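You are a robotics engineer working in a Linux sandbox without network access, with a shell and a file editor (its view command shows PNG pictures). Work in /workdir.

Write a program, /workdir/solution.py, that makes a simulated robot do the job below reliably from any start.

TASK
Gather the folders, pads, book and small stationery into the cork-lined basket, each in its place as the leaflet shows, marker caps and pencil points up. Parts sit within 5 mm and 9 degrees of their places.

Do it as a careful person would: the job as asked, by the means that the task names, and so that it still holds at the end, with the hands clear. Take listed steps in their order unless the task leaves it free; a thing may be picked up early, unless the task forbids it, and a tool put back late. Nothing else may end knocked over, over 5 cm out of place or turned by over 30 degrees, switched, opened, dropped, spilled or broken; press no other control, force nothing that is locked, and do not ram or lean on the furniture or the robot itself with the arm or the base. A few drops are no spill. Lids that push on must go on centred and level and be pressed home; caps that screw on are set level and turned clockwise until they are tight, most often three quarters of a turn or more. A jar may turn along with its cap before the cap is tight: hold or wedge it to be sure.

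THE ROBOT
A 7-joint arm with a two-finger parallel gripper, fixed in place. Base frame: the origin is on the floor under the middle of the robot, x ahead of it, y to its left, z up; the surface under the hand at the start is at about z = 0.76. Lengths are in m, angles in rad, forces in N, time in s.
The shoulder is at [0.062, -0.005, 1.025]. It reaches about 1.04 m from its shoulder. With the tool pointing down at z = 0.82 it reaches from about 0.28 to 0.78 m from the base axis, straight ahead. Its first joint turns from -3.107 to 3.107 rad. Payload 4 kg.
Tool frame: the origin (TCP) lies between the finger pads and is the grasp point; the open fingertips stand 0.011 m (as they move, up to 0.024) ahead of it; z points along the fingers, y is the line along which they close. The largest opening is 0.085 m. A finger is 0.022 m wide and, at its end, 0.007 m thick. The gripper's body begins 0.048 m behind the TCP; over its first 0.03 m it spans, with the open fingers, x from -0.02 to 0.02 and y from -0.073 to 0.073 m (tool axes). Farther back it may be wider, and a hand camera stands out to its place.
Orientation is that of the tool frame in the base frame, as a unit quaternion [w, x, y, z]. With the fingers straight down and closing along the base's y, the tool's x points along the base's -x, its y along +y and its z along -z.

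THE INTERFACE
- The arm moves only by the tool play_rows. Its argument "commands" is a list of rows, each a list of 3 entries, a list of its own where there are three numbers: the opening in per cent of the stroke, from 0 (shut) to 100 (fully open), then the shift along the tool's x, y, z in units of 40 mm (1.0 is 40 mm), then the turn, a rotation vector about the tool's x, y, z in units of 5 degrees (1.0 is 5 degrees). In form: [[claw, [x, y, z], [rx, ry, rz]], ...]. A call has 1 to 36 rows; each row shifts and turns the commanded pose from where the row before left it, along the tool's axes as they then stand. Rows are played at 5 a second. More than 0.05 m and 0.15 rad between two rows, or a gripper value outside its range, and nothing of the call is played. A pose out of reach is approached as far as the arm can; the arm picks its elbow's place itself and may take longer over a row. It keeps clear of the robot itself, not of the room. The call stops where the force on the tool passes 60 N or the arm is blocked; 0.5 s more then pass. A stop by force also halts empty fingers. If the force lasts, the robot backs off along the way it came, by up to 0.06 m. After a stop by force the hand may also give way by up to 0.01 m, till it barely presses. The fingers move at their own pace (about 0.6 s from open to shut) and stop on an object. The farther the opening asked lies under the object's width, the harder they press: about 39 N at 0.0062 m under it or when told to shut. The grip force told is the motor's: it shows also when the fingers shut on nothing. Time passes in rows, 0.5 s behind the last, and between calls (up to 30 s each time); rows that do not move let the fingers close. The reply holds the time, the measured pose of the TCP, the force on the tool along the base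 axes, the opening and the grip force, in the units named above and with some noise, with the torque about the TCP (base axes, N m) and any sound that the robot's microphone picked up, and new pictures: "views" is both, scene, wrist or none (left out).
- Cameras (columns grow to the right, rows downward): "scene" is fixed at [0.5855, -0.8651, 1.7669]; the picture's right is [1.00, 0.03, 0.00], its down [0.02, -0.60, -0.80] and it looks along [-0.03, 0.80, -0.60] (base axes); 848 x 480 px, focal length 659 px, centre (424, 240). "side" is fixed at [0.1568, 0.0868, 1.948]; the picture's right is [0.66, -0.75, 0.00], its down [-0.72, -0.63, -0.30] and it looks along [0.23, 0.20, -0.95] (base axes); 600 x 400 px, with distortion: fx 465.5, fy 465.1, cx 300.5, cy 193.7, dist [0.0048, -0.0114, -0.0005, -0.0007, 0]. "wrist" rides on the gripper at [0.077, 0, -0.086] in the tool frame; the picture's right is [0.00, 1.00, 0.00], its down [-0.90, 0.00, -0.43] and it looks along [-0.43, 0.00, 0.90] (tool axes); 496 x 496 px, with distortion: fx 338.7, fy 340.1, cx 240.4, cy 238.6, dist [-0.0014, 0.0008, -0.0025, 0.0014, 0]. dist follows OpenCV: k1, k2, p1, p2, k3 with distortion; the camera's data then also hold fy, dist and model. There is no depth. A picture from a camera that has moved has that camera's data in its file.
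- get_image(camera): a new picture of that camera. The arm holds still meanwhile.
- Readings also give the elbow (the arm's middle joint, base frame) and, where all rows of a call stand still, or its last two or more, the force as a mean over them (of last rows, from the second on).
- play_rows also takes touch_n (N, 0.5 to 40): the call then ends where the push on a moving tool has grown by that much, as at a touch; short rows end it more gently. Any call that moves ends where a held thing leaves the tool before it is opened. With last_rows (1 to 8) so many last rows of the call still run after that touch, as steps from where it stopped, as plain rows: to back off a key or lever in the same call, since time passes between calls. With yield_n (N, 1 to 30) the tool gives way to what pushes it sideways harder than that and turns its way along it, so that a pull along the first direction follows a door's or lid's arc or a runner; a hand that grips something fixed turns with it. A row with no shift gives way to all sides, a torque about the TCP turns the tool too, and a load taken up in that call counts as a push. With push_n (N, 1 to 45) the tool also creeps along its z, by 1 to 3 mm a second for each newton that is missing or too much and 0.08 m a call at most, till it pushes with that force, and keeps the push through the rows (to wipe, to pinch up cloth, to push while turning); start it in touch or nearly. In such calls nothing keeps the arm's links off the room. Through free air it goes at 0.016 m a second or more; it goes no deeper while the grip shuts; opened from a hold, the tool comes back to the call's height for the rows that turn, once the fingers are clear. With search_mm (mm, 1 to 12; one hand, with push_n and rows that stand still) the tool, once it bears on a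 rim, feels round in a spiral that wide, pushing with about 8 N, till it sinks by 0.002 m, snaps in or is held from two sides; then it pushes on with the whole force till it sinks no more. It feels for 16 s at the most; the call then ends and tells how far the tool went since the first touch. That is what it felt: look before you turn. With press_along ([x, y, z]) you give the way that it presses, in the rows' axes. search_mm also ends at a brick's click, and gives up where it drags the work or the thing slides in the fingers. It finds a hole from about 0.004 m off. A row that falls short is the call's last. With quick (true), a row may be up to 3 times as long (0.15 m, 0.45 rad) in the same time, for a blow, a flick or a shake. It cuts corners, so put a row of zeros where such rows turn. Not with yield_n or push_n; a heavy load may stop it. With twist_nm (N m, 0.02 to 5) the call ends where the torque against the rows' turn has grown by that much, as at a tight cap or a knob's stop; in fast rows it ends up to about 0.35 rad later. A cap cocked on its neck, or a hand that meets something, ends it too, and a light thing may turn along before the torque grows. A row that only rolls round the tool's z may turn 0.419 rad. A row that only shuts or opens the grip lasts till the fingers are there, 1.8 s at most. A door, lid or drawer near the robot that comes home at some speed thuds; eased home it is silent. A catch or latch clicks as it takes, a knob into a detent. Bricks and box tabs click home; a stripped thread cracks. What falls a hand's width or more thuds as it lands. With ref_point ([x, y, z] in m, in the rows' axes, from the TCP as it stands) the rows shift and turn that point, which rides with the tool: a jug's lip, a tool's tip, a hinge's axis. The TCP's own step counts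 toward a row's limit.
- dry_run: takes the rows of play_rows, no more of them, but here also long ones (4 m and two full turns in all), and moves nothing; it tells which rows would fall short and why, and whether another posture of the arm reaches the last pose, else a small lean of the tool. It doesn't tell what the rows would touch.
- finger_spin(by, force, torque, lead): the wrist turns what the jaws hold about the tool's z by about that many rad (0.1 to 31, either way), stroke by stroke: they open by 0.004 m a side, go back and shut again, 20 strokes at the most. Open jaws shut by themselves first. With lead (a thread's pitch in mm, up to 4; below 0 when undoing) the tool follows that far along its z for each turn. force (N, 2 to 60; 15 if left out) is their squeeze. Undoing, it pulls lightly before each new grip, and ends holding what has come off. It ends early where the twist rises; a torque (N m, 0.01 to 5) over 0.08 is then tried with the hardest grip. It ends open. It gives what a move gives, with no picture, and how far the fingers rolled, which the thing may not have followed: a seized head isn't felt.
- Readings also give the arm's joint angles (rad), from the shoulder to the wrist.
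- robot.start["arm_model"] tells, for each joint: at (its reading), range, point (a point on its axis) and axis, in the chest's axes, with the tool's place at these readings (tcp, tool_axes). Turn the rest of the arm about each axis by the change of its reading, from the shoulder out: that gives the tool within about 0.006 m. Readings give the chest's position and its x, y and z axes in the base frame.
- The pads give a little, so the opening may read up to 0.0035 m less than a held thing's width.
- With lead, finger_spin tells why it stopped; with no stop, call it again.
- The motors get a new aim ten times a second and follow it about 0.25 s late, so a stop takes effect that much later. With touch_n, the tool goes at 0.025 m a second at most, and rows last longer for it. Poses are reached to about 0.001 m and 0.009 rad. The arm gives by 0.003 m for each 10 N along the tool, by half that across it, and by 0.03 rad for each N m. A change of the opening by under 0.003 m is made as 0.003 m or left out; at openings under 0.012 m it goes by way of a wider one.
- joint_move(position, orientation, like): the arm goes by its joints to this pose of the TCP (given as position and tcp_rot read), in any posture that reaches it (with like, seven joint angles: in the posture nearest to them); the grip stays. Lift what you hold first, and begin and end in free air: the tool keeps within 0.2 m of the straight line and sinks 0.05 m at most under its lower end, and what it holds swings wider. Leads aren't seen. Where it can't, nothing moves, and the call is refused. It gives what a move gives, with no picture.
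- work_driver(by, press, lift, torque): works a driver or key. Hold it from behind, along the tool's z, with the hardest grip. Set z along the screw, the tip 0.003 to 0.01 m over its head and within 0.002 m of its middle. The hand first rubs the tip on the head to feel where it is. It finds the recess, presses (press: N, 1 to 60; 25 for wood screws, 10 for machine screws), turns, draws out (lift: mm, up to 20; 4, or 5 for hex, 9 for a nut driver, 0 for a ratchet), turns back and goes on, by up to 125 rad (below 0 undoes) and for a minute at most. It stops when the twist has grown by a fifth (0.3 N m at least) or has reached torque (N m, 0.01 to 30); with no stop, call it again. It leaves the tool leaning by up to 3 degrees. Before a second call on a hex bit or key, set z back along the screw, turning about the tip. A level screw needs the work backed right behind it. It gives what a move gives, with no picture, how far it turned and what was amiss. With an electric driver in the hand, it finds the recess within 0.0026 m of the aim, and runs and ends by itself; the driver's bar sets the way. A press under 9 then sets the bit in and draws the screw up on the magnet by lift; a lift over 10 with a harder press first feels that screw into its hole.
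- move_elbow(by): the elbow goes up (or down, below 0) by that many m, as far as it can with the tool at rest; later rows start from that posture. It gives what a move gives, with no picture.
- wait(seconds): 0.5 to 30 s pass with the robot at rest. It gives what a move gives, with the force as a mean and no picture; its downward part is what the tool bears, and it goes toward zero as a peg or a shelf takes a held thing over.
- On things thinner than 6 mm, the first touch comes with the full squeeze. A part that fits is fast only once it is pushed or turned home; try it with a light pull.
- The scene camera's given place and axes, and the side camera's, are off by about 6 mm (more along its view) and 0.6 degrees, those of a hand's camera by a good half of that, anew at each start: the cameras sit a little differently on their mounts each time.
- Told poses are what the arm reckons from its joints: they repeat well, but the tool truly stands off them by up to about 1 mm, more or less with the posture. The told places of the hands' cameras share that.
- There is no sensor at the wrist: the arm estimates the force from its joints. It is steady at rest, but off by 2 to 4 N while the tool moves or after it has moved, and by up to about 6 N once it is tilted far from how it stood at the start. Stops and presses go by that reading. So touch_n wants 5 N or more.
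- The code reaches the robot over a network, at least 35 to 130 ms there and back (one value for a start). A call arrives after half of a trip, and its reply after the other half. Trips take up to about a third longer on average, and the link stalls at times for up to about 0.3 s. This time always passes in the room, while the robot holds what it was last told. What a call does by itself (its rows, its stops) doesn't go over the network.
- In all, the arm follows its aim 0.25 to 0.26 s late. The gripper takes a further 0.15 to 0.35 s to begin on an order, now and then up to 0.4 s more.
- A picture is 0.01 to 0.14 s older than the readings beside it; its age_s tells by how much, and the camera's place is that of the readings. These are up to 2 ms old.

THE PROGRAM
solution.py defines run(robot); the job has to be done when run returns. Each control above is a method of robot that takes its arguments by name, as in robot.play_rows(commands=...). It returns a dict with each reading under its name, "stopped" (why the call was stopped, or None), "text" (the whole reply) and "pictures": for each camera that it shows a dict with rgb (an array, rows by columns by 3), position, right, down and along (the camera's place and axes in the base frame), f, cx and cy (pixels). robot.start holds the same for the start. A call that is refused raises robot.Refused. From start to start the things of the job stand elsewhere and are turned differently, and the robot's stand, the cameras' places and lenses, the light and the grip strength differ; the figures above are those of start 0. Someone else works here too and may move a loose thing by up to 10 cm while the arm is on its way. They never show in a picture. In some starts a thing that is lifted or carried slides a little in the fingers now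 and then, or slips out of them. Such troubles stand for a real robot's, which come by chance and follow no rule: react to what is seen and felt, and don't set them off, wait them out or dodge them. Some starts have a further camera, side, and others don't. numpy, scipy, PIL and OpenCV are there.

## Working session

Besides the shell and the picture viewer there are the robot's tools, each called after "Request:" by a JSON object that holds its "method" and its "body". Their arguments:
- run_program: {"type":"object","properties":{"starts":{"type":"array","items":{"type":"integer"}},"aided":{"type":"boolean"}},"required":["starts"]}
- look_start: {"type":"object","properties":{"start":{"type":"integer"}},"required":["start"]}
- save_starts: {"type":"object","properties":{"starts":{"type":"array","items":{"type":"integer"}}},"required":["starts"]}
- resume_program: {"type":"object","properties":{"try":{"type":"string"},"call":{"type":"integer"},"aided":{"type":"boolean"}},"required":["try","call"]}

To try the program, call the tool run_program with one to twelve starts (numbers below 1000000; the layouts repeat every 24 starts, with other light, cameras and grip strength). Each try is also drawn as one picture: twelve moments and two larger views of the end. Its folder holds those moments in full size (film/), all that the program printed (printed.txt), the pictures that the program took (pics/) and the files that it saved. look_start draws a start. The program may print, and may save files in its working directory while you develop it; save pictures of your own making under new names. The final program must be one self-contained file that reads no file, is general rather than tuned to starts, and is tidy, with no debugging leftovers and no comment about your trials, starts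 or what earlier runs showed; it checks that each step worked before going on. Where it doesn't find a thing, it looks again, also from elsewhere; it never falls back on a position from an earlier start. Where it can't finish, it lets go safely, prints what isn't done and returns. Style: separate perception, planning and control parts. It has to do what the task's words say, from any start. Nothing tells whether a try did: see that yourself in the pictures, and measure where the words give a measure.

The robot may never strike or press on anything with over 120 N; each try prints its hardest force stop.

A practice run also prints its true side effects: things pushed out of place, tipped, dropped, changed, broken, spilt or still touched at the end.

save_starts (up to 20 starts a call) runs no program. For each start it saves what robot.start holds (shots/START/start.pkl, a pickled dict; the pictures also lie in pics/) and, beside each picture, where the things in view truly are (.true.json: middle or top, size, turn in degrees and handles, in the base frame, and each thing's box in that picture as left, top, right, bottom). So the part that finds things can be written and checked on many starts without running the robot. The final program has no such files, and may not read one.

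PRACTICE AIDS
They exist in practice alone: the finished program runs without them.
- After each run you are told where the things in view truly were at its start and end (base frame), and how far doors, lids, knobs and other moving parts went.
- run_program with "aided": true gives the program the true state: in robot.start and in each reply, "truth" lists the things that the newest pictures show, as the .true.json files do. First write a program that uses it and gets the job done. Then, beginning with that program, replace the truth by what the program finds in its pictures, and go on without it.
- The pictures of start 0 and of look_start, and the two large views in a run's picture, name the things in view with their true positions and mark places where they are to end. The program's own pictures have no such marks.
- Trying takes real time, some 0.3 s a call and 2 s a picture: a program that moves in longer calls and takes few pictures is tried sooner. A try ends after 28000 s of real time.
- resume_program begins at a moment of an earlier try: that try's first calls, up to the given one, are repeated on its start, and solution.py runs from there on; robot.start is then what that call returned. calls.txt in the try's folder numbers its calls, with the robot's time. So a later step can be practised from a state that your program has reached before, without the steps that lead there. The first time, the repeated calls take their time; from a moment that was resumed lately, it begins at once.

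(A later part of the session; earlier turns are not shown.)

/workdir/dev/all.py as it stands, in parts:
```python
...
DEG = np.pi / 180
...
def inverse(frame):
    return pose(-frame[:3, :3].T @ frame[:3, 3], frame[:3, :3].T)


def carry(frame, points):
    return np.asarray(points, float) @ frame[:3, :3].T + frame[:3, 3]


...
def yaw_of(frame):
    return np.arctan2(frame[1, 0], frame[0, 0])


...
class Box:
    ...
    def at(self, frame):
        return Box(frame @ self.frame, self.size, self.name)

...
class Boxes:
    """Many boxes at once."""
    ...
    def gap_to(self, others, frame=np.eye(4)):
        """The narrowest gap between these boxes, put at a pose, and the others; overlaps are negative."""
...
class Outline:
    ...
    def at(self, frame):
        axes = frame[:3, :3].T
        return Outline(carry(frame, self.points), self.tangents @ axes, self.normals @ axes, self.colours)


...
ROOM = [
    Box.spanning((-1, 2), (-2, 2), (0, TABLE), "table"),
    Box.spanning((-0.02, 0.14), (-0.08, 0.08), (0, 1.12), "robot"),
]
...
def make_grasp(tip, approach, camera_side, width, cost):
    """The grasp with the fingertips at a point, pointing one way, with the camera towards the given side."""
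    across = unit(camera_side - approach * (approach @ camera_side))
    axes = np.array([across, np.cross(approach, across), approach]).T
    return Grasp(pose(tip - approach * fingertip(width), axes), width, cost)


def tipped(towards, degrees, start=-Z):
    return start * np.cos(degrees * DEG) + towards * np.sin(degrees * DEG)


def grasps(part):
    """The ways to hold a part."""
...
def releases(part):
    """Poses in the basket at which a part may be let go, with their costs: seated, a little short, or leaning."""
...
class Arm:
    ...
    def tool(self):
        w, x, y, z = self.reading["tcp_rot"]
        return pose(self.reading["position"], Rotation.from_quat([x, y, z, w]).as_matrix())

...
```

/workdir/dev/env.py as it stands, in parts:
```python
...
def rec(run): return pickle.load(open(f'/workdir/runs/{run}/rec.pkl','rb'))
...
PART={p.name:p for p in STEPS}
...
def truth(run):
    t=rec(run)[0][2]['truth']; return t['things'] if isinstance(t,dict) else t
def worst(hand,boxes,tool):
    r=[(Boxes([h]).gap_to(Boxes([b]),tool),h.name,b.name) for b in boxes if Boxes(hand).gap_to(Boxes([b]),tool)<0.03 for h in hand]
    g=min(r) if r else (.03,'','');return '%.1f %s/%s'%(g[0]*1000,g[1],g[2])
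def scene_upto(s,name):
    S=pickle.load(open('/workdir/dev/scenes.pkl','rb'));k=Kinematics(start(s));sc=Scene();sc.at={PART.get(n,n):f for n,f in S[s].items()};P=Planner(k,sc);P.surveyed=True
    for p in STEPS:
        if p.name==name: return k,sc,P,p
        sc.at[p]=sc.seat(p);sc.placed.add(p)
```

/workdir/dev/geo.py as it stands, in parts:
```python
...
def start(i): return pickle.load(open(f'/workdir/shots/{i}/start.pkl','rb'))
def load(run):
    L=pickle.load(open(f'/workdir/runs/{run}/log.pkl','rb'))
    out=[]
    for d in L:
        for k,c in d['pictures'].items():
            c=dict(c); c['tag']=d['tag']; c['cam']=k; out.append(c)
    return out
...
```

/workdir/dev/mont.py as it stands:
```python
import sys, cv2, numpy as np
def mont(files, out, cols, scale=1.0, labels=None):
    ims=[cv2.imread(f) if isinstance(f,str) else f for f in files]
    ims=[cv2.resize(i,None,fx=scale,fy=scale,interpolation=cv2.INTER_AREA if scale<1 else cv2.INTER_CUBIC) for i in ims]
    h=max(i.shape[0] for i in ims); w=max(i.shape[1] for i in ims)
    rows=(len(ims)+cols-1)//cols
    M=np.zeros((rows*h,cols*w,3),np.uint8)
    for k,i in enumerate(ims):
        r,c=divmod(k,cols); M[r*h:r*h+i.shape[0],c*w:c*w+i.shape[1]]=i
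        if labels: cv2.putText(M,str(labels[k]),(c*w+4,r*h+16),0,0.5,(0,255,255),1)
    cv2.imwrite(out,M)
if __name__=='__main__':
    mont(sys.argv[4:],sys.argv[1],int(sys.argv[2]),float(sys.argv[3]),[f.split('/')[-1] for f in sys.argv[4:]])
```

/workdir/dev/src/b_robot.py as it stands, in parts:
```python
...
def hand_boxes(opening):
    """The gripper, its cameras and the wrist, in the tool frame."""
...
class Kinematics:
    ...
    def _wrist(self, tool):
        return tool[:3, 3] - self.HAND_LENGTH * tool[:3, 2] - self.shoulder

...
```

```bash
cd /workdir && cat dev/src/e_planning.py dev/src/f_control.py; cat dev/env.py dev/rec.py dev/t5.py dev/t6.py dev/p_survey.py dev/build.py
```

```text
# ======================================================================================
# Planning
# ======================================================================================

ROOM = [
    Box.spanning((-1, 2), (-2, 2), (0, TABLE), "table"),
    Box.spanning((-0.02, 0.14), (-0.08, 0.08), (0, 1.12), "robot"),
]
UNSEEN = Box.spanning((-1, 2), (-2, 2), (0, TABLE + 0.27), "unseen")  # as high as the tallest thing of the job
SUPPORTS = ("table", "cork", "rim", "rack", "pen rest", "rail")
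STAND_OFF = 0.075  # from where the last look is taken before a grasp
HOVER = 0.012  # of a part's foot over the cork
RETREAT = 0.055


@dataclass
class Grasp:
    tool: np.ndarray  # in the part's frame
    width: float
    cost: float

    @property
    def wide(self):
        return min(self.width + 0.014, FULL_OPENING)

    @property
    def ajar(self):
        return max(self.width + 0.006, 0.013)


def make_grasp(tip, approach, camera_side, width, cost):
    """The grasp with the fingertips at a point, pointing one way, with the camera towards the given side."""
    across = unit(camera_side - approach * (approach @ camera_side))
    axes = np.array([across, np.cross(approach, across), approach]).T
    return Grasp(pose(tip - approach * fingertip(width), axes), width, cost)


def tipped(towards, degrees, start=-Z):
    return start * np.cos(degrees * DEG) + towards * np.sin(degrees * DEG)


def grasps(part):
    """The ways to hold a part."""
    width, thickness, height = part.size
    found = []
    if part.kind in ("flat", "pack"):  # by the top edge, with a top corner in the camera's sight
        sheet = part.bodies[0]
        bites = (0.024, 0.018) if part.kind == "flat" else (0.016, 0.012)
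        for side, tilt, bite in itertools.product((1, -1), range(-40, 41, 10), bites):
            approach = tipped(side * X, tilt)
            tip = np.array([side * max(0, width / 2 - 0.066), sheet.frame[1, 3], height]) + bite * approach
            cost = abs(tilt - 5) / 15 + (bites[0] - bite) * 150 + (side < 0)
            found.append(make_grasp(tip, approach, side * X, sheet.size[1], cost))
    elif part.kind == "pen":  # across, with the camera over the end that goes up
        for tilt, (along, cost) in itertools.product(range(0, 36, 5), ((0.02, 0), (0.059, 2))):
            approach = tipped(-Z, tilt, X)
            tip = Z * (height / 2 + along) + approach * 7.5 * MM
            found.append(make_grasp(tip, approach, Z, thickness, cost + abs(tilt - 25) / 10))
    else:  # from above, across its thickness or, if that fits, along its width
        ways = [(X, thickness, 0)] + ([(Y, width, 4)] if thickness < width < FULL_OPENING - 0.012 else [])
        for (axis, span, cost), side in itertools.product(ways, (1, -1) if part.turns == 1 else (1,)):
            for tilt, bite in itertools.product(range(-30, 31, 10), (0.025, 0.02, 0.016, 0.013)):
                approach = tipped(side * axis, tilt)
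                tip = Z * (height - bite / 2) + approach * bite / 2
                if bite >= 0.02 or not cost:
                    found.append(make_grasp(tip, approach, side * axis, span, cost + abs(tilt) / 15 + (0.025 - bite) * 200))
    return sorted(found, key=lambda grasp: grasp.cost)


def spins(part):
    """The turns about its z that leave a part looking the same."""
    return [turn(Z * angle) for angle in np.linspace(0, 2 * np.pi, part.turns or 24, endpoint=False)]


def takes(part, frame, grasp):
    """Where the tool may be, in the part's frame, to get that grasp, with the costs.

    The hand may lean sideways a little on a loose part: the part then turns to lie flat between the pads.
    """
    if not part.turns and frame[2, 2] < 0.9:
        down = frame[:3, :3].T @ -Z
        rolls = np.array([0, 10, -10, 20, -20]) * DEG
        return [(abs(roll) * 6, turn(Z * (np.arctan2(down[1], down[0]) + roll)) @ grasp.tool) for roll in rolls]
    contact = pose(Z * (fingertip(grasp.width) - 5 * MM))
    rolls = np.array([0, 7, -7, 14, -14] if part.kind == "small" and part.turns else [0]) * DEG
    return [(abs(roll) * 20, spin @ grasp.tool @ contact @ turn(X * roll) @ inverse(contact))
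            for roll in rolls for spin in spins(part)]


def releases(part):
    """Poses in the basket at which a part may be let go, with their costs: seated, a little short, or leaning."""
    found = []
    for short in np.array([0, 3, 6, 10, 15, 20]) * MM:
        if part.depth - short >= (0.005 if part.kind == "small" else 0.02):
            found.append((short * 200, pose(Z * short)))
    if part.turns == 1 and part.kind != "flat":
        for lean, sunk in itertools.product(np.arange(4, 25, 2) * DEG, np.array([16, 13, 10, 8, 6.5, 5]) * MM):
            fits = part.size[1] * np.cos(lean) + sunk * np.tan(lean) < part.mouth[3] - 2 * MM
            if fits and part.depth / 3 < sunk < part.depth:
                foot = Y * sunk * np.tan(lean) / 2 + Z * (part.depth - sunk + part.size[1] / 2 * np.sin(lean))
                found.append((lean / DEG / 6 + (part.depth - sunk) * 300, pose(foot, rot(X * lean))))
    return sorted(((cost, part.seat @ end @ spin) for cost, end in found for spin in spins(part)), key=lambda o: o[0])


def cheapest(options, extra_cost, bound=np.inf):
    """The best of (cost, option) pairs in rising order, once each one's extra cost is added."""
    best = (bound, None)
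    for cost, option in options:
        if cost >= best[0]:
            break
        best = min(best, (cost + extra_cost(option), option), key=lambda pair: pair[0])
    return best


@dataclass
class Plan:
    grasp: Grasp
    take: np.ndarray  # the tool's pose in the part's frame before the fingers close
    release: np.ndarray  # the part's pose in the basket when it is let go
    lift: float
    cost: float


class Planner:
    """Chooses grasps and ways that keep the arm, the hand and its load clear of everything known."""

    def __init__(self, kinematics, scene):
        self.kinematics, self.scene = kinematics, scene
        self.surveyed = False

    def obstacles(self, without=(), supports=True):
        boxes = ROOM + self.scene.boxes(without) + ([] if self.surveyed else [UNSEEN])
        return Boxes([box for box in boxes if supports or box.name not in SUPPORTS])

    def follow(self, poses, joints):
        """The joint angles at the end of a path of poses, or None if it leaves the arm's reach."""
        for tool in poses:
            joints = self.kinematics.solve(tool, joints) if joints is not None else None
        return joints

    def station_cost(self, tools, hand, obstacles):
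        """What it costs to go through these poses, for narrow gaps and a strained arm; infinite if impossible."""
        room = Boxes.WIDE
        for tool in tools:
            room = min(room, hand.gap_to(obstacles, tool))
            if room < 0.5 * MM:
                return np.inf
        joints = self.kinematics.posture(tools[0])
        strain = 0
        for tool in tools:
            joints = self.follow([tool], joints)
            if joints is None:
                return np.inf
            room = min(room, Boxes([self.kinematics.forearm(joints)]).gap_to(obstacles) - 0.01)
            strain = max(strain, self.kinematics.strain(joints))
        return np.inf if room < 0.5 * MM else strain + 8 * max(0, 1 - room / (5 * MM)) ** 2

    def plans(self, part):
        """Ways to take a part from where it is to its seat, the best first."""
        obstacles = self.obstacles(without=[part])
        here, basket = self.scene.at[part], self.scene.at["basket"]
        lift = {"rack": 0.045, "basket": part.depth + HOVER}.get(self.scene.holder(part), 0.03)
        ends, found = releases(part), []
        for grasp in grasps(part):
            found.sort(key=lambda plan: plan.cost)
            while found and found[0].cost <= grasp.cost:
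                yield found.pop(0)
            if Boxes(hand_boxes(grasp.width)[12:]).gap_to(Boxes(part.bodies), grasp.tool) < 3 * MM:
                continue
            wide, ajar = Boxes(hand_boxes(grasp.wide)), Boxes(hand_boxes(grasp.ajar))
            first, take = cheapest(takes(part, here, grasp),
                                   lambda tool: self.station_cost(self.taking(here @ tool, lift), wide, obstacles))
            if take is not None:
                last, end = cheapest(ends, lambda end: self.station_cost(
                    self.leaving(basket @ end @ grasp.tool, part.depth + HOVER), ajar, obstacles))
                if end is not None:
                    found.append(Plan(grasp, take, end, lift, grasp.cost + first + last))
        yield from sorted(found, key=lambda plan: plan.cost)

    @staticmethod
    def taking(tool, lift):
        backs = [tool @ pose(-Z * back) for back in (0, 0.02, 0.045, STAND_OFF)]
        return backs + [shifted(tool, Z * lift / 2), shifted(tool, Z * lift)]

    @staticmethod
    def leaving(tool, rise):
        backs = [tool @ pose(-Z * back) for back in (0, 0.02, RETREAT)]
        return backs + [shifted(tool, Z * rise / 2), shifted(tool, Z * rise)]

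    def route(self, start, joints, goal, opening, part=None, hold=None):
        """A way to a pose: straight up, across by the joints, straight down. None if there is none.

        Gives the pose at which to leave off rising and the (pose, joints) stages of the way across.
        """
        goal_joints = self.kinematics.posture(goal)
        if goal_joints is None:
            return None
        moving = Boxes(hand_boxes(opening) + ([body.at(hold) for body in part.bodies] if part else []))
        obstacles = self.obstacles(without=[part])
        for height in TABLE + np.array([0, 0.09, 0.13, 0.18, 0.22, 0.245, 0.265, 0.3, 0.36]):
            ends = [self.raised(*end, height, moving, obstacles) for end in ((start, joints), (goal, goal_joints))]
            if any(end is None for end in ends):
                continue
            (top, first), (over, last) = ends
            count = int(np.abs(last - first).max() / 0.04) + 2
            if all(self.room_at(q, moving, obstacles) > 0.018 for q in np.linspace(first, last, count)):
                stages = np.linspace(first, last, int(np.abs(last - first)[:6].max() / 0.8) + 2)[1:-1]
                return top, [(self.kinematics.forward(q), q) for q in stages] + [(over, last)]
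        return None

    def room_at(self, joints, moving, obstacles):
        forearm = Boxes([self.kinematics.forearm(joints)]).gap_to(obstacles)
        return min(forearm, moving.gap_to(obstacles, self.kinematics.forward(joints)))

    def raised(self, tool, joints, height, moving, obstacles):
        """The pose and joints after rising till all is above a height; drawn in or tipped if the arm is too short."""
        if moving.lowest(tool) >= height:
            return tool, joints
        least = min(moving.gap_to(obstacles, tool) - 0.5 * MM, 3 * MM)
        inwards = unit((self.kinematics.shoulder - tool[:3, 3]) * [1, 1, 0])
        edgewise = unit(np.cross(tool[:3, 1], Z))
        edgewise *= np.sign(edgewise @ inwards)
        pulls = [0 * Z] + [way * pull for pull in (0.05, 0.1, 0.15, 0.22, 0.3) for way in (inwards, edgewise)]
        for tip, pull in itertools.product(np.array([0, 12, 24]) * DEG, pulls):
            top = pose(tool[:3, 3] + pull, rot(np.cross(Z, edgewise) * tip) @ tool[:3, :3])
            top = shifted(top, Z * (height - moving.lowest(top)))
            if self.kinematics.stretch(top) < max(0.72, self.kinematics.stretch(tool)):
                path = subdivide(tool, top, 0.02, 0.1)
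                if all(moving.gap_to(obstacles, step) > least for step in path):
                    last = self.follow(path, joints)
                    if last is not None:
                        return top, last
        return None

    def outlooks(self, target, distance, heading=None, tilt=0):
        """Tool poses from which the camera looks at a point, the nearest to what was asked first."""
        heading = np.arctan2(target[1], target[0]) if heading is None else heading
        options = itertools.product((1, 1.2, 0.85, 1.45), (0, -12, 12, -25, -38), (0, 30, -30, 70, -70))
        hand, obstacles = Boxes(hand_boxes(FULL_OPENING)), self.obstacles()
        for scale, more, aside in sorted(options, key=lambda o: abs(o[0] - 1) * 4 + abs(o[1]) / 15 + abs(o[2]) / 40):
            side = rot(Z * (heading + aside * DEG)) @ X
            along, right = tipped(-side, tilt + more), np.cross(side, Z)
            camera = pose(target - along * distance * scale, np.array([right, np.cross(along, right), along]).T)
            tool = camera @ inverse(CAMERA_MOUNT)
            if hand.gap_to(obstacles, tool) > 0.02 and self.kinematics.posture(tool) is not None:
                yield tool
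# ======================================================================================
# Control
# ======================================================================================


class Trouble(Exception):
    """A step did not go as planned."""


class Arm:
    """Moves the tool along poses and keeps the latest readings."""

    ROWS_A_CALL = 36
    ROW_SHIFT, ROW_TURN = 0.04, 5 * DEG
    BRISK, STEADY, GENTLE = (0.04, 0.12), (0.025, 0.075), (0.008, 0.03)  # length and angle of a row

    def __init__(self, robot):
        self.robot = robot
        self.kinematics = Kinematics(robot.start)
        self.reading = robot.start
        self.aim = self.tool
        self.claw = 100.0

    @property
    def tool(self):
        w, x, y, z = self.reading["tcp_rot"]
        return pose(self.reading["position"], Rotation.from_quat([x, y, z, w]).as_matrix())

    @property
    def joints(self):
        return np.array(self.reading["joint angles"])

    @property
    def opening(self):
        return self.reading["grip_width"]

    @property
    def force(self):
        return np.array(self.reading["wrist_force"])

    def play(self, poses, rest=0, **options):
        """Plays one call's worth of poses. Returns why the arm stopped early, or None."""
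        rows, last = [], self.aim
        for following in list(poses) + [poses[-1] if len(poses) else self.aim] * rest:
            step = inverse(last) @ following
            rows.append([self.claw, (step[:3, 3] / self.ROW_SHIFT).tolist(), (rotvec(step) / self.ROW_TURN).tolist()])
            last = following
        self.reading = self.robot.play_rows(commands=rows, **options)
        self.aim = self.tool if self.reading["stopped"] else last
        return self.reading["stopped"]

    def glide(self, path, pace=STEADY):
        """Follows a path through free air, easing in and out."""
        path = [self.aim] + list(path)
        spans = [max(np.divide(gap(a, b), pace)) for a, b in zip(path, path[1:])]
        marks = np.r_[0, np.cumsum(spans)]
        calls = max(1, int(np.ceil(marks[-1] / (self.ROWS_A_CALL - 4))))
        share = marks[-1] / calls
        count = int(np.ceil(share)) + 2
        speeds = np.minimum(np.minimum(np.arange(count) + 1, count - np.arange(count)) / 3, 1)
        for call in range(calls):
            poses = []
            for mark in share * (call + np.cumsum(speeds) / speeds.sum()):
                k = min(np.searchsorted(marks, mark, side="right") - 1, len(spans) - 1)
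                poses.append(between(path[k], path[k + 1], min(1, (mark - marks[k]) / max(spans[k], 1e-9))))
            stopped = self.play(poses, rest=1)
            distance, angle = gap(self.tool, self.aim)
            if stopped or distance > 6 * MM or angle > 2 * DEG:
                self.aim = self.tool
                raise Trouble(f"the arm fell short of its path ({stopped or 'out of reach'})")

    def swing(self, target, joints):
        """Goes to a pose by the joints, in the posture nearest to the given one."""
        x, y, z, w = Rotation.from_matrix(target[:3, :3]).as_quat()
        try:
            self.reading = self.robot.joint_move(
                position=target[:3, 3].tolist(), orientation=[w, x, y, z], like=np.asarray(joints).tolist()
            )
        except self.robot.Refused as refusal:
            raise Trouble(f"the arm refused a joint move ({refusal})") from refusal
        self.aim = self.tool if self.reading["stopped"] else target

    def set_opening(self, opening):
        self.claw = float(np.clip(100 * opening / FULL_OPENING, 0, 100))
        self.play([], rest=2)

    def picture(self, camera="wrist"):
        return self.robot.get_image(camera=camera)["pictures"][camera]


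import sys,pickle,json,time; sys.path.insert(0,'/workdir/dev')
import build; build.load_all(globals())
from geo import load,bgr,start
from mont import mont
np.set_printoptions(suppress=True,precision=4,linewidth=170)
def rec(run): return pickle.load(open(f'/workdir/runs/{run}/rec.pkl','rb'))
def campose(c): return pose(c['position'],Rotation.from_matrix(np.array([c['right'],c['down'],c['along']]).T).as_matrix())
def toolpose(o):
    w,x,y,z=o['tcp_rot'];return pose(o['position'],Rotation.from_quat([x,y,z,w]).as_matrix())
def pics(run):
    out=[];last=None
    for n,k,o in rec(run):
        if 'position' in o: last=o
        if n!='start' and 'wrist' in (o.get('pictures') or {}): out.append((o['pictures']['wrist'],last))
    return out
PART={p.name:p for p in STEPS}
def overlay(v,items,k=2,hiders=(),box=None,edges=True):
    im=cv2.resize(np.uint8(255*np.clip(v.rgb[:,:,::-1]/255,0,1)**0.8),None,fx=k,fy=k,interpolation=cv2.INTER_CUBIC)
    for sh,fr in items:
        o=visible_outline(v,sh,fr,hiders)
        if not len(o.points): continue
        for x,y in v.project(carry(fr,o.points)): cv2.circle(im,(int(round((x+.5)*k-.5)),int(round((y+.5)*k-.5))),1,(255,0,255),-1)
    if box is not None:
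        x,y=np.clip(v.project(np.array(box[0])),box[1],496-box[1]).astype(int)*k;r=box[1]*k;im=im[y-r:y+r,x-r:x+r]
    return im
def truth(run):
    t=rec(run)[0][2]['truth']; return t['things'] if isinstance(t,dict) else t
def worst(hand,boxes,tool):
    r=[(Boxes([h]).gap_to(Boxes([b]),tool),h.name,b.name) for b in boxes if Boxes(hand).gap_to(Boxes([b]),tool)<0.03 for h in hand]
    g=min(r) if r else (.03,'','');return '%.1f %s/%s'%(g[0]*1000,g[1],g[2])
def scene_upto(s,name):
    S=pickle.load(open('/workdir/dev/scenes.pkl','rb'));k=Kinematics(start(s));sc=Scene();sc.at={PART.get(n,n):f for n,f in S[s].items()};P=Planner(k,sc);P.surveyed=True
    for p in STEPS:
        if p.name==name: return k,sc,P,p
        sc.at[p]=sc.seat(p);sc.placed.add(p)
import pickle as _pickle, time as _time
class Recorder:
    def __init__(s,r): s._r=r; s.start=r.start; s.Refused=r.Refused; s.log=[('start',{},r.start)]
    def __getattr__(s,n):
        f=getattr(s._r,n)
        def g(**k):
            o=f(**k); s.log.append((n,k,o)); return o
        return g
    def save(s): _pickle.dump(s.log,open('rec.pkl','wb'))
from env import *
cal=pickle.load(open('dev/cal.pkl','rb'));out={}
ims=[]
for s in (0,1,3,5,8,10):
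    C,B=twist(cal[s][0]),cal[s][1];V=[View(p,0.0853,C) for p,o in pics(f'006_start{s}')[:-1]]
    g=colour_gains(V[:1],B)
    for v in V: v.adjust(C,g)
    T=truth(f'006_start{s}');sc=Scene();sc.at['basket']=B;y0=yaw_of(B);t=time.time();line=f'{s} gains {g.round(2)} '
    def err(part,f):
        c=carry(f,Z*part.size[2]/2);k=min(T,key=lambda t:np.linalg.norm(np.array(t['centre'][:2])-c[:2]));d=(c[:2]-k['centre'][:2])*1000
        return '' if abs(d).max()>30 else '(%.1f %.1f %d)'%(*d,np.degrees(wrap(yaw_of(f)-k['yaw']*DEG)) if part.kind!='pen' else 0)
    f=search_holder('rack',RACKED,V[1:2],carry(B,[-.3,0,0]),.25,y0+np.arange(40,141,2)*DEG);sc.at['rack']=f.frame;line+='rack %.2f %s '%(f.support,err(RACKED[2],f.frame@RACKED[2].home))
    for p in RACKED: sc.at[p]=f.frame@p.home
    f=search_holder('pen rest',PENS,V[-4:-2],carry(B,[.33,0,0]),.25,y0+np.arange(40,141,2)*DEG);sc.at['pen rest']=f.frame;line+='pens %.2f %s '%(f.support,err(PENS[2],f.frame@PENS[2].home))
    for p in PENS: sc.at[p]=f.frame@p.home
    f=search_leaflet(V,carry(B,[.35,.2,0]),.25,y0+np.arange(-50,51,3)*DEG);sc.at['leaflet']=f.frame;line+='leaflet %.2f %d %s %d'%(f.support,f.count,carry(inverse(B),f.frame[:3,3]).round(2),np.degrees(yaw_of(f.frame)-y0))
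    print(line,'%.1fs'%(time.time()-t));line='   ';t=time.time()
    for p in STEPS[13:]:
        f=search_part(sc,p,V,carry(B,[.1,-.1,0]),.55);line+='%s %.2f %s '%(p.name[:8],f.support,err(p,f.frame))
        if f.holds(.4): sc.at[p]=f.frame
    print(line,'%.1fs'%(time.time()-t));out[s]={(k if isinstance(k,str) else k.name):v for k,v in sc.at.items()}
    for i in (-4,-2): ims.append(overlay(V[i],[(p.shape,sc.at[p]) for p in STEPS if p in sc.at]+[(LEAFLET,sc.at['leaflet'])],1))
mont(ims,'dev/a.png',4,0.9);pickle.dump(out,open('dev/scenes.pkl','wb'))
from env import *
S=pickle.load(open('dev/scenes.pkl','rb'))
for s in map(int,sys.argv[1:]):
    st=start(s);k=Kinematics(st);sc=Scene();sc.at={PART.get(n,n):f for n,f in S[s].items()};P=Planner(k,sc);P.surveyed=True
    tool=next(P.outlooks(sc.at['basket'][:3,3],.45));q=k.posture(tool);print('start',s)
    for p in STEPS:
        if p not in sc.at: print(p.name,'not found');continue
        t=time.time();pl=P.plans(p);t1=time.time()-t;msg='NO PLAN'
        for n,a in enumerate(pl):
            g=sc.at[p]@a.take;pre=g@pose(-Z*STAND_OFF);r1=P.route(tool,q,pre,a.grasp.wide)
            up=shifted(g,Z*a.lift);end=sc.at['basket']@a.release@a.grasp.tool;hov=shifted(end,Z*(p.depth+HOVER))
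            r2=P.route(up,k.posture(up),hov,a.grasp.width,p,inverse(a.grasp.tool))
            msg='NO ROUTE %s %s'%(r1 is not None,r2 is not None)
            if r1 and r2:
                e=inverse(sc.at['basket'])@end
                msg='#%d cost %.1f (grasp %.1f) z@basket %s cam %s short %.0f lean %.0f q7 %.1f>%.1f q3 %.1f>%.1f'%(n,a.cost,a.grasp.cost,e[:3,2].round(2),(e[:3,0].round(1),'roll %.0f'%np.degrees(np.arcsin(g[2,1]))),(a.release[2,3]+p.depth)*1000,np.degrees(np.arccos(a.release[2,2])),k.posture(g)[6],k.posture(end)[6],k.posture(g)[2],k.posture(end)[2])
                tool=end@pose(-Z*RETREAT);q=k.posture(tool);break
        if len(sys.argv)==2 or msg[0]=='N' or a.cost>8: print('%-16s %.1fs %.1fs %s'%(p.name,t1,time.time()-t-t1,msg))
        sc.at[p]=sc.seat(p);sc.placed.add(p)
def view_pose(target,heading,tilt,distance):
    h=np.array([np.cos(heading),np.sin(heading),0]); along=-h*np.sin(tilt)-Z*np.cos(tilt); right=np.cross(h,Z)
    return pose(np.array(target)-along*distance,np.array([right,np.cross(along,right),along]).T)@inverse(CAMERA_MOUNT)
def run(robot):
    robot=Recorder(robot); a=Arm(robot); k=a.kinematics
    tr=robot.start['truth']; tr=tr['things'] if isinstance(tr,dict) else tr
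    def c(n): return np.mean([t['centre'] for t in tr if t['name']==n],0)
    rack=c('spiral notebook'); pens=c('pencil')
    mid=(rack+pens)/2; d=unit((pens-rack)*[1,1,0]); v=np.cross(Z,d); hd=np.arctan2(v[1],v[0]); mid[2]=0.81
    a.glide([shifted(a.aim,Z*(1.15-a.aim[2,3]))])
    first=True
    for du,dv,z,h,t,D in ((0,0,.81,0,0,.42),(-.3,0,.81,0,0,.46),(-.3,0,.9,-1.57,.35,.35),(0,0,.81,-1.57,.3,.38),(0,0,.81,0,.35,.4),(0,0,.81,1.57,.2,.4),(.3,-.05,.78,0,0,.45),(.45,-.15,.78,0,0,.45),(.1,-.2,.78,0,0,.45),(-.15,-.2,.78,0,0,.45)):
        p=mid+d*du+v*dv;p[2]=z
        T=view_pose(p,hd+h,t,D);q=k.solve(T)
        if q is None: print('unreachable',du,dv,h);continue
        try: a.swing(T,q); a.play([],rest=1); a.picture()
        except Trouble as e: print(e)
    a.set_opening(0); a.picture()
    robot.save()
import glob,sys
src=''.join(open(f).read() for f in sorted(glob.glob('/workdir/dev/src/*.py')))
def load_all(g): exec(compile(src,'/workdir/dev/all.py','exec'),g); open('/workdir/dev/all.py','w').write(src)
if __name__=='__main__':
    extra=''.join('\n\n'+open(f).read() for f in sys.argv[1:])
    open('/workdir/solution.py','w').write(src.rstrip()+'\n'+extra)
    open('/workdir/dev/all.py','w').write(src)
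```

View /workdir/start0/pics/000_scene.png

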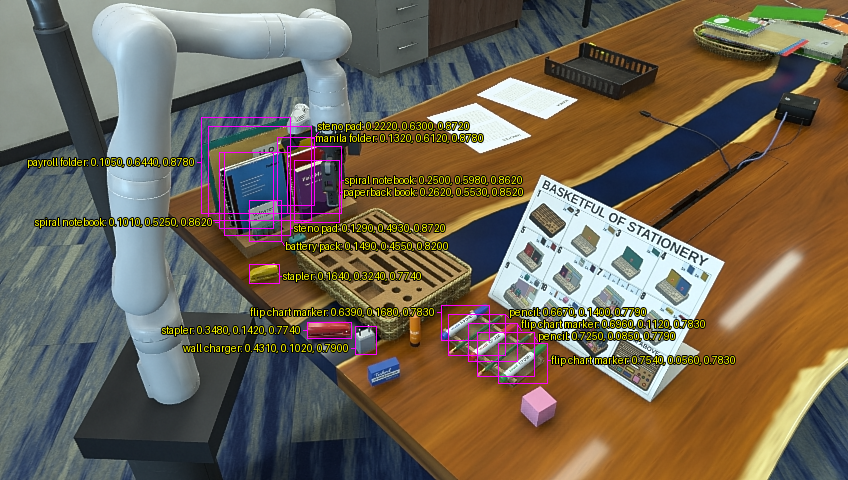

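```bash
cd /workdir && cat > dev/t7.py <<'EOF'
from env import *
k,sc,P,p=scene_upto(3,'battery pack')
boxes=ROOM+sc.boxes([p]);B=sc.at['basket'];here=sc.at[p]
for g in grasps(p)[:8]:
    print('grasp',g.tool[:3,3].round(3),g.tool[:3,2].round(2),g.width,'own',Boxes(hand_boxes(g.width)[12:]).gap_to(Boxes(p.bodies),g.tool).round(4))
    print('  take',worst(hand_boxes(g.wide),boxes,here@g.tool))
    for c,e in releases(p)[:12]:
        print('   rel %.1f'%c,(e[:3,3]*1000).round(0),np.degrees(np.arccos(e[2,2])).round(0),worst(hand_boxes(g.ajar),boxes,B@e@g.tool))
    break
EOF
python3 dev/t7.py; ls runs runs/003_start4/pics | head -50
```

```text
runs:
002_start1
003_start4
004_start4
005_start4
006_start0
006_start1
006_start10
006_start3
006_start5
006_start8

runs/003_start4/pics:
000_scene.json
000_scene.png
000_side.json
000_side.png
000_wrist.json
000_wrist.png
004_wrist.json
004_wrist.png
005_scene.json
005_scene.png
011_wrist.json
011_wrist.png
013_wrist.json
013_wrist.png
016_wrist.json
016_wrist.png
018_wrist.json
018_wrist.png
020_wrist.json
020_wrist.png
023_wrist.json
023_wrist.png
025_wrist.json
025_wrist.png
027_wrist.json
027_wrist.png
029_wrist.json
029_wrist.png
032_wrist.json
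032_wrist.png
034_wrist.json
034_wrist.png
036_wrist.json
036_wrist.png
038_wrist.json
038_wrist.pngTraceback (most recent call last):
  File "/workdir/dev/t7.py", line 5, in <module>
    print('grasp',g.tool[:3,3].round(3),g.tool[:3,2].round(2),g.width,'own',Boxes(hand_boxes(g.width)[12:]).gap_to(Boxes(p.bodies),g.tool).round(4))
                                                                            ^^^^^^^^^^^^^^^^^^^^^^^^^^^^^^^^^^^^^^^^^^^^^^^^^^^^^^^^^^^^^^^^^^^^
AttributeError: 'float' object has no attribute 'round'
```

```bash
cd /workdir && sed -i "s/,g.tool).round(4))/,g.tool))/" dev/t7.py && python3 dev/t7.py; python3 - <<'EOF'
import sys; sys.path.insert(0,'/workdir/dev')
from env import *
import glob
fs=sorted(glob.glob('/workdir/runs/003_start4/pics/*_wrist.png'))
print([f[-13:-10] for f in fs])
EOF
```

```text
grasp [0.    0.008 0.118] [ 0.  0. -1.] 0.0010000000000000009 own 0.03
  take 22.3 camera/book
   rel 0.0 [ 12.  -7. -30.] 0.0 -18.6 finger/blue steno pad
   rel 0.6 [ 12.  -7. -27.] 0.0 -18.6 finger/blue steno pad
   rel 1.2 [ 12.  -7. -24.] 0.0 -18.6 finger/blue steno pad
   rel 4.9 [ 12.  -6. -15.] 4.0 -14.4 finger/black notebook
   rel 5.2 [ 12.  -6. -15.] 6.0 -11.8 finger/black notebook
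   rel 5.8 [ 12.  -6. -12.] 4.0 -14.5 finger/black notebook
   rel 6.1 [ 12.  -6. -12.] 6.0 -10.3 finger/black notebook
   rel 6.4 [ 12.  -6. -12.] 8.0 -4.9 finger/black notebook
['000', '004', '011', '013', '016', '018', '020', '023', '025', '027', '029', '032', '034', '036', '038']
```

```bash
cd /workdir && python3 - <<'EOF'
import re
p='dev/src/e_planning.py';s=open(p).read()
old=s[s.index('    if part.kind in ("flat", "pack"):  # by the top edge'):s.index('    elif part.kind == "pen":')]
new='''    if part.kind == "flat":  # by the top edge, with a top corner in the camera's sight
        for side, tilt, bite in itertools.product((1, -1), range(-40, 41, 10), (0.024, 0.018, 0.013)):
            approach = tipped(side * X, tilt)
            tip = np.array([side * max(0, width / 2 - 0.066), 0, height]) + bite * approach
            cost = abs(tilt - 5) / 15 + (0.024 - bite) * 150 + (side < 0)
            found.append(make_grasp(tip, approach, side * X, thickness, cost))
    elif part.kind == "pack":  # by the blister's sides, in front of the card
        for side, tilt in itertools.product((-1, 1), range(20, 61, 5)):
            tip = Y * (0.005 - 0.011 * np.cos(tilt * DEG)) + Z * (part.depth + 0.003 + 0.011 * np.sin(tilt * DEG))
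            cost = abs(tilt - 30) / 15 + (side > 0)
            found.append(make_grasp(tip, tipped(Y, tilt), side * Y, part.bodies[1].size[0], cost))
'''
s=s.replace(old,new);open(p,'w').write(s)
EOF
python3 dev/t6.py 0; python3 dev/t6.py 1 3 5 8 10
```

```text
start 0
manila folder    0.0s 0.2s #0 cost 1.0 (grasp 1.0) z@basket [ 0.34  0.   -0.94] cam (array([ 0.9, -0. ,  0.3]), 'roll 2') short 0 lean 0 q7 -0.8>-1.6 q3 0.0>0.0
payroll folder   0.0s 0.3s #0 cost 1.8 (grasp 1.3) z@basket [ 0.  0. -1.] cam (array([-1.,  0.,  0.]), 'roll -2') short 0 lean 0 q7 2.2>1.5 q3 0.0>0.0
blue steno pad   0.0s 0.5s #0 cost 2.1 (grasp 2.0) z@basket [ 0.  0. -1.] cam (array([ 1., -0., -0.]), 'roll -0') short 0 lean 0 q7 -0.7>-1.3 q3 0.0>0.0
yellow steno pad 0.0s 0.6s #0 cost 2.6 (grasp 2.0) z@basket [ 0.17  0.   -0.98] cam (array([1. , 0. , 0.2]), 'roll -0') short 3 lean 0 q7 -0.7>-1.8 q3 0.0>0.0
black notebook   0.0s 0.9s #0 cost 4.0 (grasp 2.0) z@basket [ 0.  0. -1.] cam (array([ 1., -0., -0.]), 'roll -0') short 10 lean 0 q7 -0.8>-1.3 q3 0.0>0.0
red notebook     0.0s 0.7s #0 cost 4.3 (grasp 2.0) z@basket [ 0.17  0.   -0.98] cam (array([1. , 0. , 0.2]), 'roll -0') short 10 lean 0 q7 -0.6>-1.8 q3 0.0>0.0
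battery pack     0.0s 0.1s #0 cost 0.3 (grasp 0.0) z@basket [-0.    0.5  -0.87] cam (array([-0. , -0.9, -0.5]), 'roll 0') short 0 lean 0 q7 -0.9>2.5 q3 0.0>0.0
book             0.0s 0.9s #0 cost 4.0 (grasp 2.0) z@basket [ 0.  0. -1.] cam (array([ 1., -0., -0.]), 'roll -0') short 10 lean 0 q7 -0.5>-1.7 q3 0.0>0.0
left pencil      0.0s 0.4s #0 cost 1.9 (grasp 1.5) z@basket [-0.49  0.85 -0.17] cam (array([-0.1,  0.2,  1. ]), 'roll 0') short 0 lean 0 q7 0.5>-0.0 q3 0.0>0.0
right pencil     0.0s 0.6s #0 cost 4.1 (grasp 2.5) z@basket [-0.26  0.97 -0.  ] cam (array([-0., -0.,  1.]), 'roll 0') short 6 lean 0 q7 0.7>0.2 q3 0.0>0.0
red marker       0.0s 0.7s #0 cost 4.1 (grasp 1.5) z@basket [ 0.85  0.49 -0.17] cam (array([0.2, 0.1, 1. ]), 'roll 10') short 3 lean 0 q7 0.4>-0.1 q3 0.0>0.0
green marker     0.0s 0.9s #0 cost 6.3 (grasp 2.0) z@basket [-0.5   0.86 -0.09] cam (array([-0. ,  0.1,  1. ]), 'roll 10') short 15 lean 0 q7 0.6>0.1 q3 0.0>0.0
blue marker      0.0s 1.0s #0 cost 3.5 (grasp 1.0) z@basket [-0.84  0.48 -0.26] cam (array([-0.2,  0.1,  1. ]), 'roll 10') short 0 lean 0 q7 0.3>2.6 q3 0.0>0.0
yellow stapler   0.0s 3.3s #0 cost 4.6 (grasp 2.4) z@basket [-0.    0.1  -0.99] cam (array([ 1., -0., -0.]), 'roll -0') short 4 lean 6 q7 -0.8>-1.5 q3 0.0>0.0
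red stapler      0.0s 2.7s #0 cost 7.4 (grasp 2.4) z@basket [-0.    0.31 -0.95] cam (array([-1.,  0.,  0.]), 'roll 0') short 8 lean 18 q7 -0.3>1.2 q3 0.0>0.0
teal charger     0.0s 0.5s #0 cost 2.4 (grasp 2.4) z@basket [ 0.  0. -1.] cam (array([ 1., -0., -0.]), 'roll 0') short 0 lean 0 q7 -0.5>-1.7 q3 0.0>0.0
grey charger     0.0s 0.3s #0 cost 1.6 (grasp 1.0) z@basket [ 0.  0. -1.] cam (array([ 1., -0., -0.]), 'roll 0') short 3 lean 0 q7 0.3>-1.8 q3 0.0>0.0
glue stick       0.0s 0.2s #0 cost 0.0 (grasp 0.0) z@basket [ 0.  0. -1.] cam (array([-0., -1.,  0.]), 'roll -0') short 0 lean 0 q7 -0.2>-2.7 q3 0.0>0.0
pink cube        0.0s 1.8s #0 cost 4.3 (grasp 3.1) z@basket [-0.    0.17 -0.98] cam (array([-0. ,  1. ,  0.2]), 'roll 0') short 6 lean 0 q7 0.8>0.4 q3 0.0>0.0
staple box       0.0s 0.5s #0 cost 2.4 (grasp 1.0) z@basket [ 0.  0. -1.] cam (array([ 1., -0., -0.]), 'roll 0') short 6 lean 0 q7 0.4>-1.5 q3 0.0>0.0
start 1
yellow stapler   0.0s 1.4s #0 cost 17.5 (grasp 5.0) z@basket [ 0.    0.41 -0.91] cam (array([ 0. , -0.9, -0.4]), 'roll -0') short 11 lean 24 q7 2.0>-2.0 q3 -0.5>-0.5
red stapler      0.0s 4.2s #0 cost 9.6 (grasp 3.1) z@basket [ 0.17  0.3  -0.94] cam (array([-1. ,  0.1, -0.2]), 'roll -0') short 10 lean 18 q7 0.7>0.4 q3 0.0>0.0
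start 3
red notebook     0.0s 4.2s #7 cost 8.2 (grasp 1.0) z@basket [ 0.34 -0.   -0.94] cam (array([ 0.9, -0. ,  0.3]), 'roll 0') short 20 lean 0 q7 -0.2>-1.8 q3 0.0>0.0
battery pack     0.0s 0.0s NO PLAN
green marker     0.0s 1.2s #0 cost 8.4 (grasp 4.5) z@basket [-0.71  0.71 -0.  ] cam (array([ 0., -0.,  1.]), 'roll 20') short 0 lean 0 q7 0.5>2.7 q3 0.0>-0.5
yellow stapler   0.0s 1.7s #0 cost 12.8 (grasp 5.7) z@basket [-0.    0.44 -0.9 ] cam (array([-0. , -0.9, -0.4]), 'roll -0') short 11 lean 16 q7 -2.2>-1.4 q3 0.0>0.0
start 5
green marker     0.0s 0.8s #0 cost 8.4 (grasp 4.5) z@basket [-0.71  0.71  0.  ] cam (array([-0.,  0.,  1.]), 'roll 20') short 0 lean 0 q7 0.6>2.6 q3 0.0>-0.5
red stapler      0.0s 3.8s #0 cost 8.3 (grasp 2.4) z@basket [ 0.    0.31 -0.95] cam (array([-1., -0.,  0.]), 'roll -0') short 8 lean 18 q7 0.8>1.8 q3 0.0>0.0
staple box not found
start 8
red stapler      0.0s 1.9s #0 cost 9.7 (grasp 2.4) z@basket [ 0.    0.31 -0.95] cam (array([ 1.,  0., -0.]), 'roll 7') short 8 lean 18 q7 1.7>-1.9 q3 0.0>0.0
start 10
battery pack     0.0s 0.4s #0 cost 10.3 (grasp 1.3) z@basket [ 0.    0.48 -0.87] cam (array([-0. ,  0.9,  0.5]), 'roll -0') short 18 lean 4 q7 1.8>0.1 q3 0.0>0.0
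```

```bash
cd /workdir && python3 - <<'EOF'
import sys; sys.path.insert(0,'/workdir/dev')
from env import *
S=pickle.load(open('dev/scenes.pkl','rb'))
for s,at in S.items():
    B=at['basket'];print(s,B[:2,3].round(2),round(np.degrees(yaw_of(B))),{n[:9]:tuple((carry(inverse(B),f[:3,3])[:2]*100).round().astype(int).tolist()) for n,f in at.items() if n in('rack','pen rest','leaflet') or n in PART and PART[n].kind=='small'}, 'start z',start(s)['position'])
print(truth('006_start0')[:3])
print([ (t['name'],t['size']) for t in truth('006_start0')])
print(rec('006_start0')[1][2]['text'])
EOF
df -h /workdir | tail -1
```

```text
0 [0.45 0.33] -45 {'rack': (-42, -2), 'pen rest': (33, 2), 'leaflet': (43, 14), 'yellow st': (-19, -20), 'red stapl': (7, -20), 'teal char': (-22, -9), 'grey char': (15, -17), 'glue stic': (21, -9), 'pink cube': (50, -4), 'staple bo': (24, -20)} start z [0.3722, 0.24, 1.069]
1 [ 0.5  -0.03] -90 {'rack': (-41, 3), 'pen rest': (33, 0), 'leaflet': (44, 15), 'yellow st': (-7, -17), 'red stapl': (11, -20), 'teal char': (-16, -21), 'grey char': (25, -21), 'glue stic': (20, -17), 'pink cube': (26, -14), 'staple bo': (41, -16)} start z [0.4147, -0.1984, 1.0814]
3 [0.48 0.3 ] -45 {'rack': (-39, 9), 'pen rest': (34, 1), 'leaflet': (41, 15), 'yellow st': (-3, -16), 'red stapl': (14, -19), 'teal char': (-13, -21), 'grey char': (48, -17), 'glue stic': (35, -19), 'pink cube': (25, -14), 'staple bo': (40, -12)} start z [0.1084, 0.3607, 1.0998]
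5 [ 0.5  -0.13] -90 {'rack': (-39, 1), 'pen rest': (36, 4), 'leaflet': (28, 17), 'yellow st': (-20, -21), 'red stapl': (10, -19), 'teal char': (2, -19), 'grey char': (37, -21), 'glue stic': (21, -7), 'pink cube': (27, -14)} start z [0.4225, -0.1561, 1.1211]
8 [0.48 0.37] -45 {'rack': (-40, 2), 'pen rest': (34, -3), 'leaflet': (39, 15), 'yellow st': (-15, -19), 'red stapl': (13, -18), 'teal char': (1, -17), 'grey char': (38, -20), 'glue stic': (34, -15), 'pink cube': (25, -18), 'staple bo': (47, -17)} start z [0.1728, 0.3343, 1.1106]
10 [0.5  0.02] -90 {'rack': (-38, 9), 'pen rest': (32, -1), 'leaflet': (40, 14), 'yellow st': (6, -19), 'red stapl': (24, -15), 'teal char': (-2, -20), 'grey char': (-22, -19), 'glue stic': (35, -17), 'pink cube': (44, -17), 'staple bo': (47, -5)} start z [0.3563, 0.2766, 1.092]
[{'name': 'manila folder', 'centre': [0.132, 0.612, 0.878], 'size': [0.305, 0.006, 0.225], 'yaw': 41.0, 'tilt': 2, 'foot_top_z': [0.765, 0.99]}, {'name': 'payroll folder', 'centre': [0.105, 0.644, 0.878], 'size': [0.305, 0.006, 0.225], 'yaw': 41.0, 'tilt': 2, 'foot_top_z': [0.765, 0.99]}, {'name': 'steno pad', 'centre': [0.222, 0.63, 0.872], 'size': [0.146, 0.008, 0.214], 'yaw': 41.0, 'tilt': 0, 'foot_top_z': [0.765, 0.979]}]
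[('manila folder', [0.305, 0.006, 0.225]), ('payroll folder', [0.305, 0.006, 0.225]), ('steno pad', [0.146, 0.008, 0.214]), ('steno pad', [0.146, 0.008, 0.214]), ('spiral notebook', [0.142, 0.008, 0.195]), ('spiral notebook', [0.142, 0.008, 0.195]), ('paperback book', [0.11, 0.016, 0.175]), ('battery pack', [0.075, 0.017, 0.11]), ('pencil', [0.007, 0.008, 0.175]), ('pencil', [0.007, 0.008, 0.175]), ('flip chart marker', [0.016, 0.016, 0.136]), ('flip chart marker', [0.016, 0.016, 0.136]), ('flip chart marker', [0.016, 0.016, 0.136]), ('stapler', [0.092, 0.022, 0.029]), ('stapler', [0.066, 0.022, 0.029]), ('wall charger', [0.038, 0.024, 0.061])]
time: 2.0
position: [0.3718, 0.2402, 1.1499]
tcp_rot: [0.0, 0.0, 1.0, 0.0]
wrist_force: [-0.2, 1.5, -1.1]
moment: [-0.25, 0.07, -0.16]
grip_width: 0.0853
grip_force: 0.0
joint angles: [0.384, 0.211, -0.354, 1.302, 0.073, 1.641, 2.416]
elbow: [0.1421, 0.0269, 1.4372]
joints allow a turn about the tool's z of: [5.585, -0.698]
chest position: [-0.0, 0.0001, 1.0249]
chest axes: [[1.0, 0.0, 0.0], [0.0, 1.0, 0.0], [0.0, 0.0, 1.0]]
/dev/vda        252G  1.7G   80G   3% /
```

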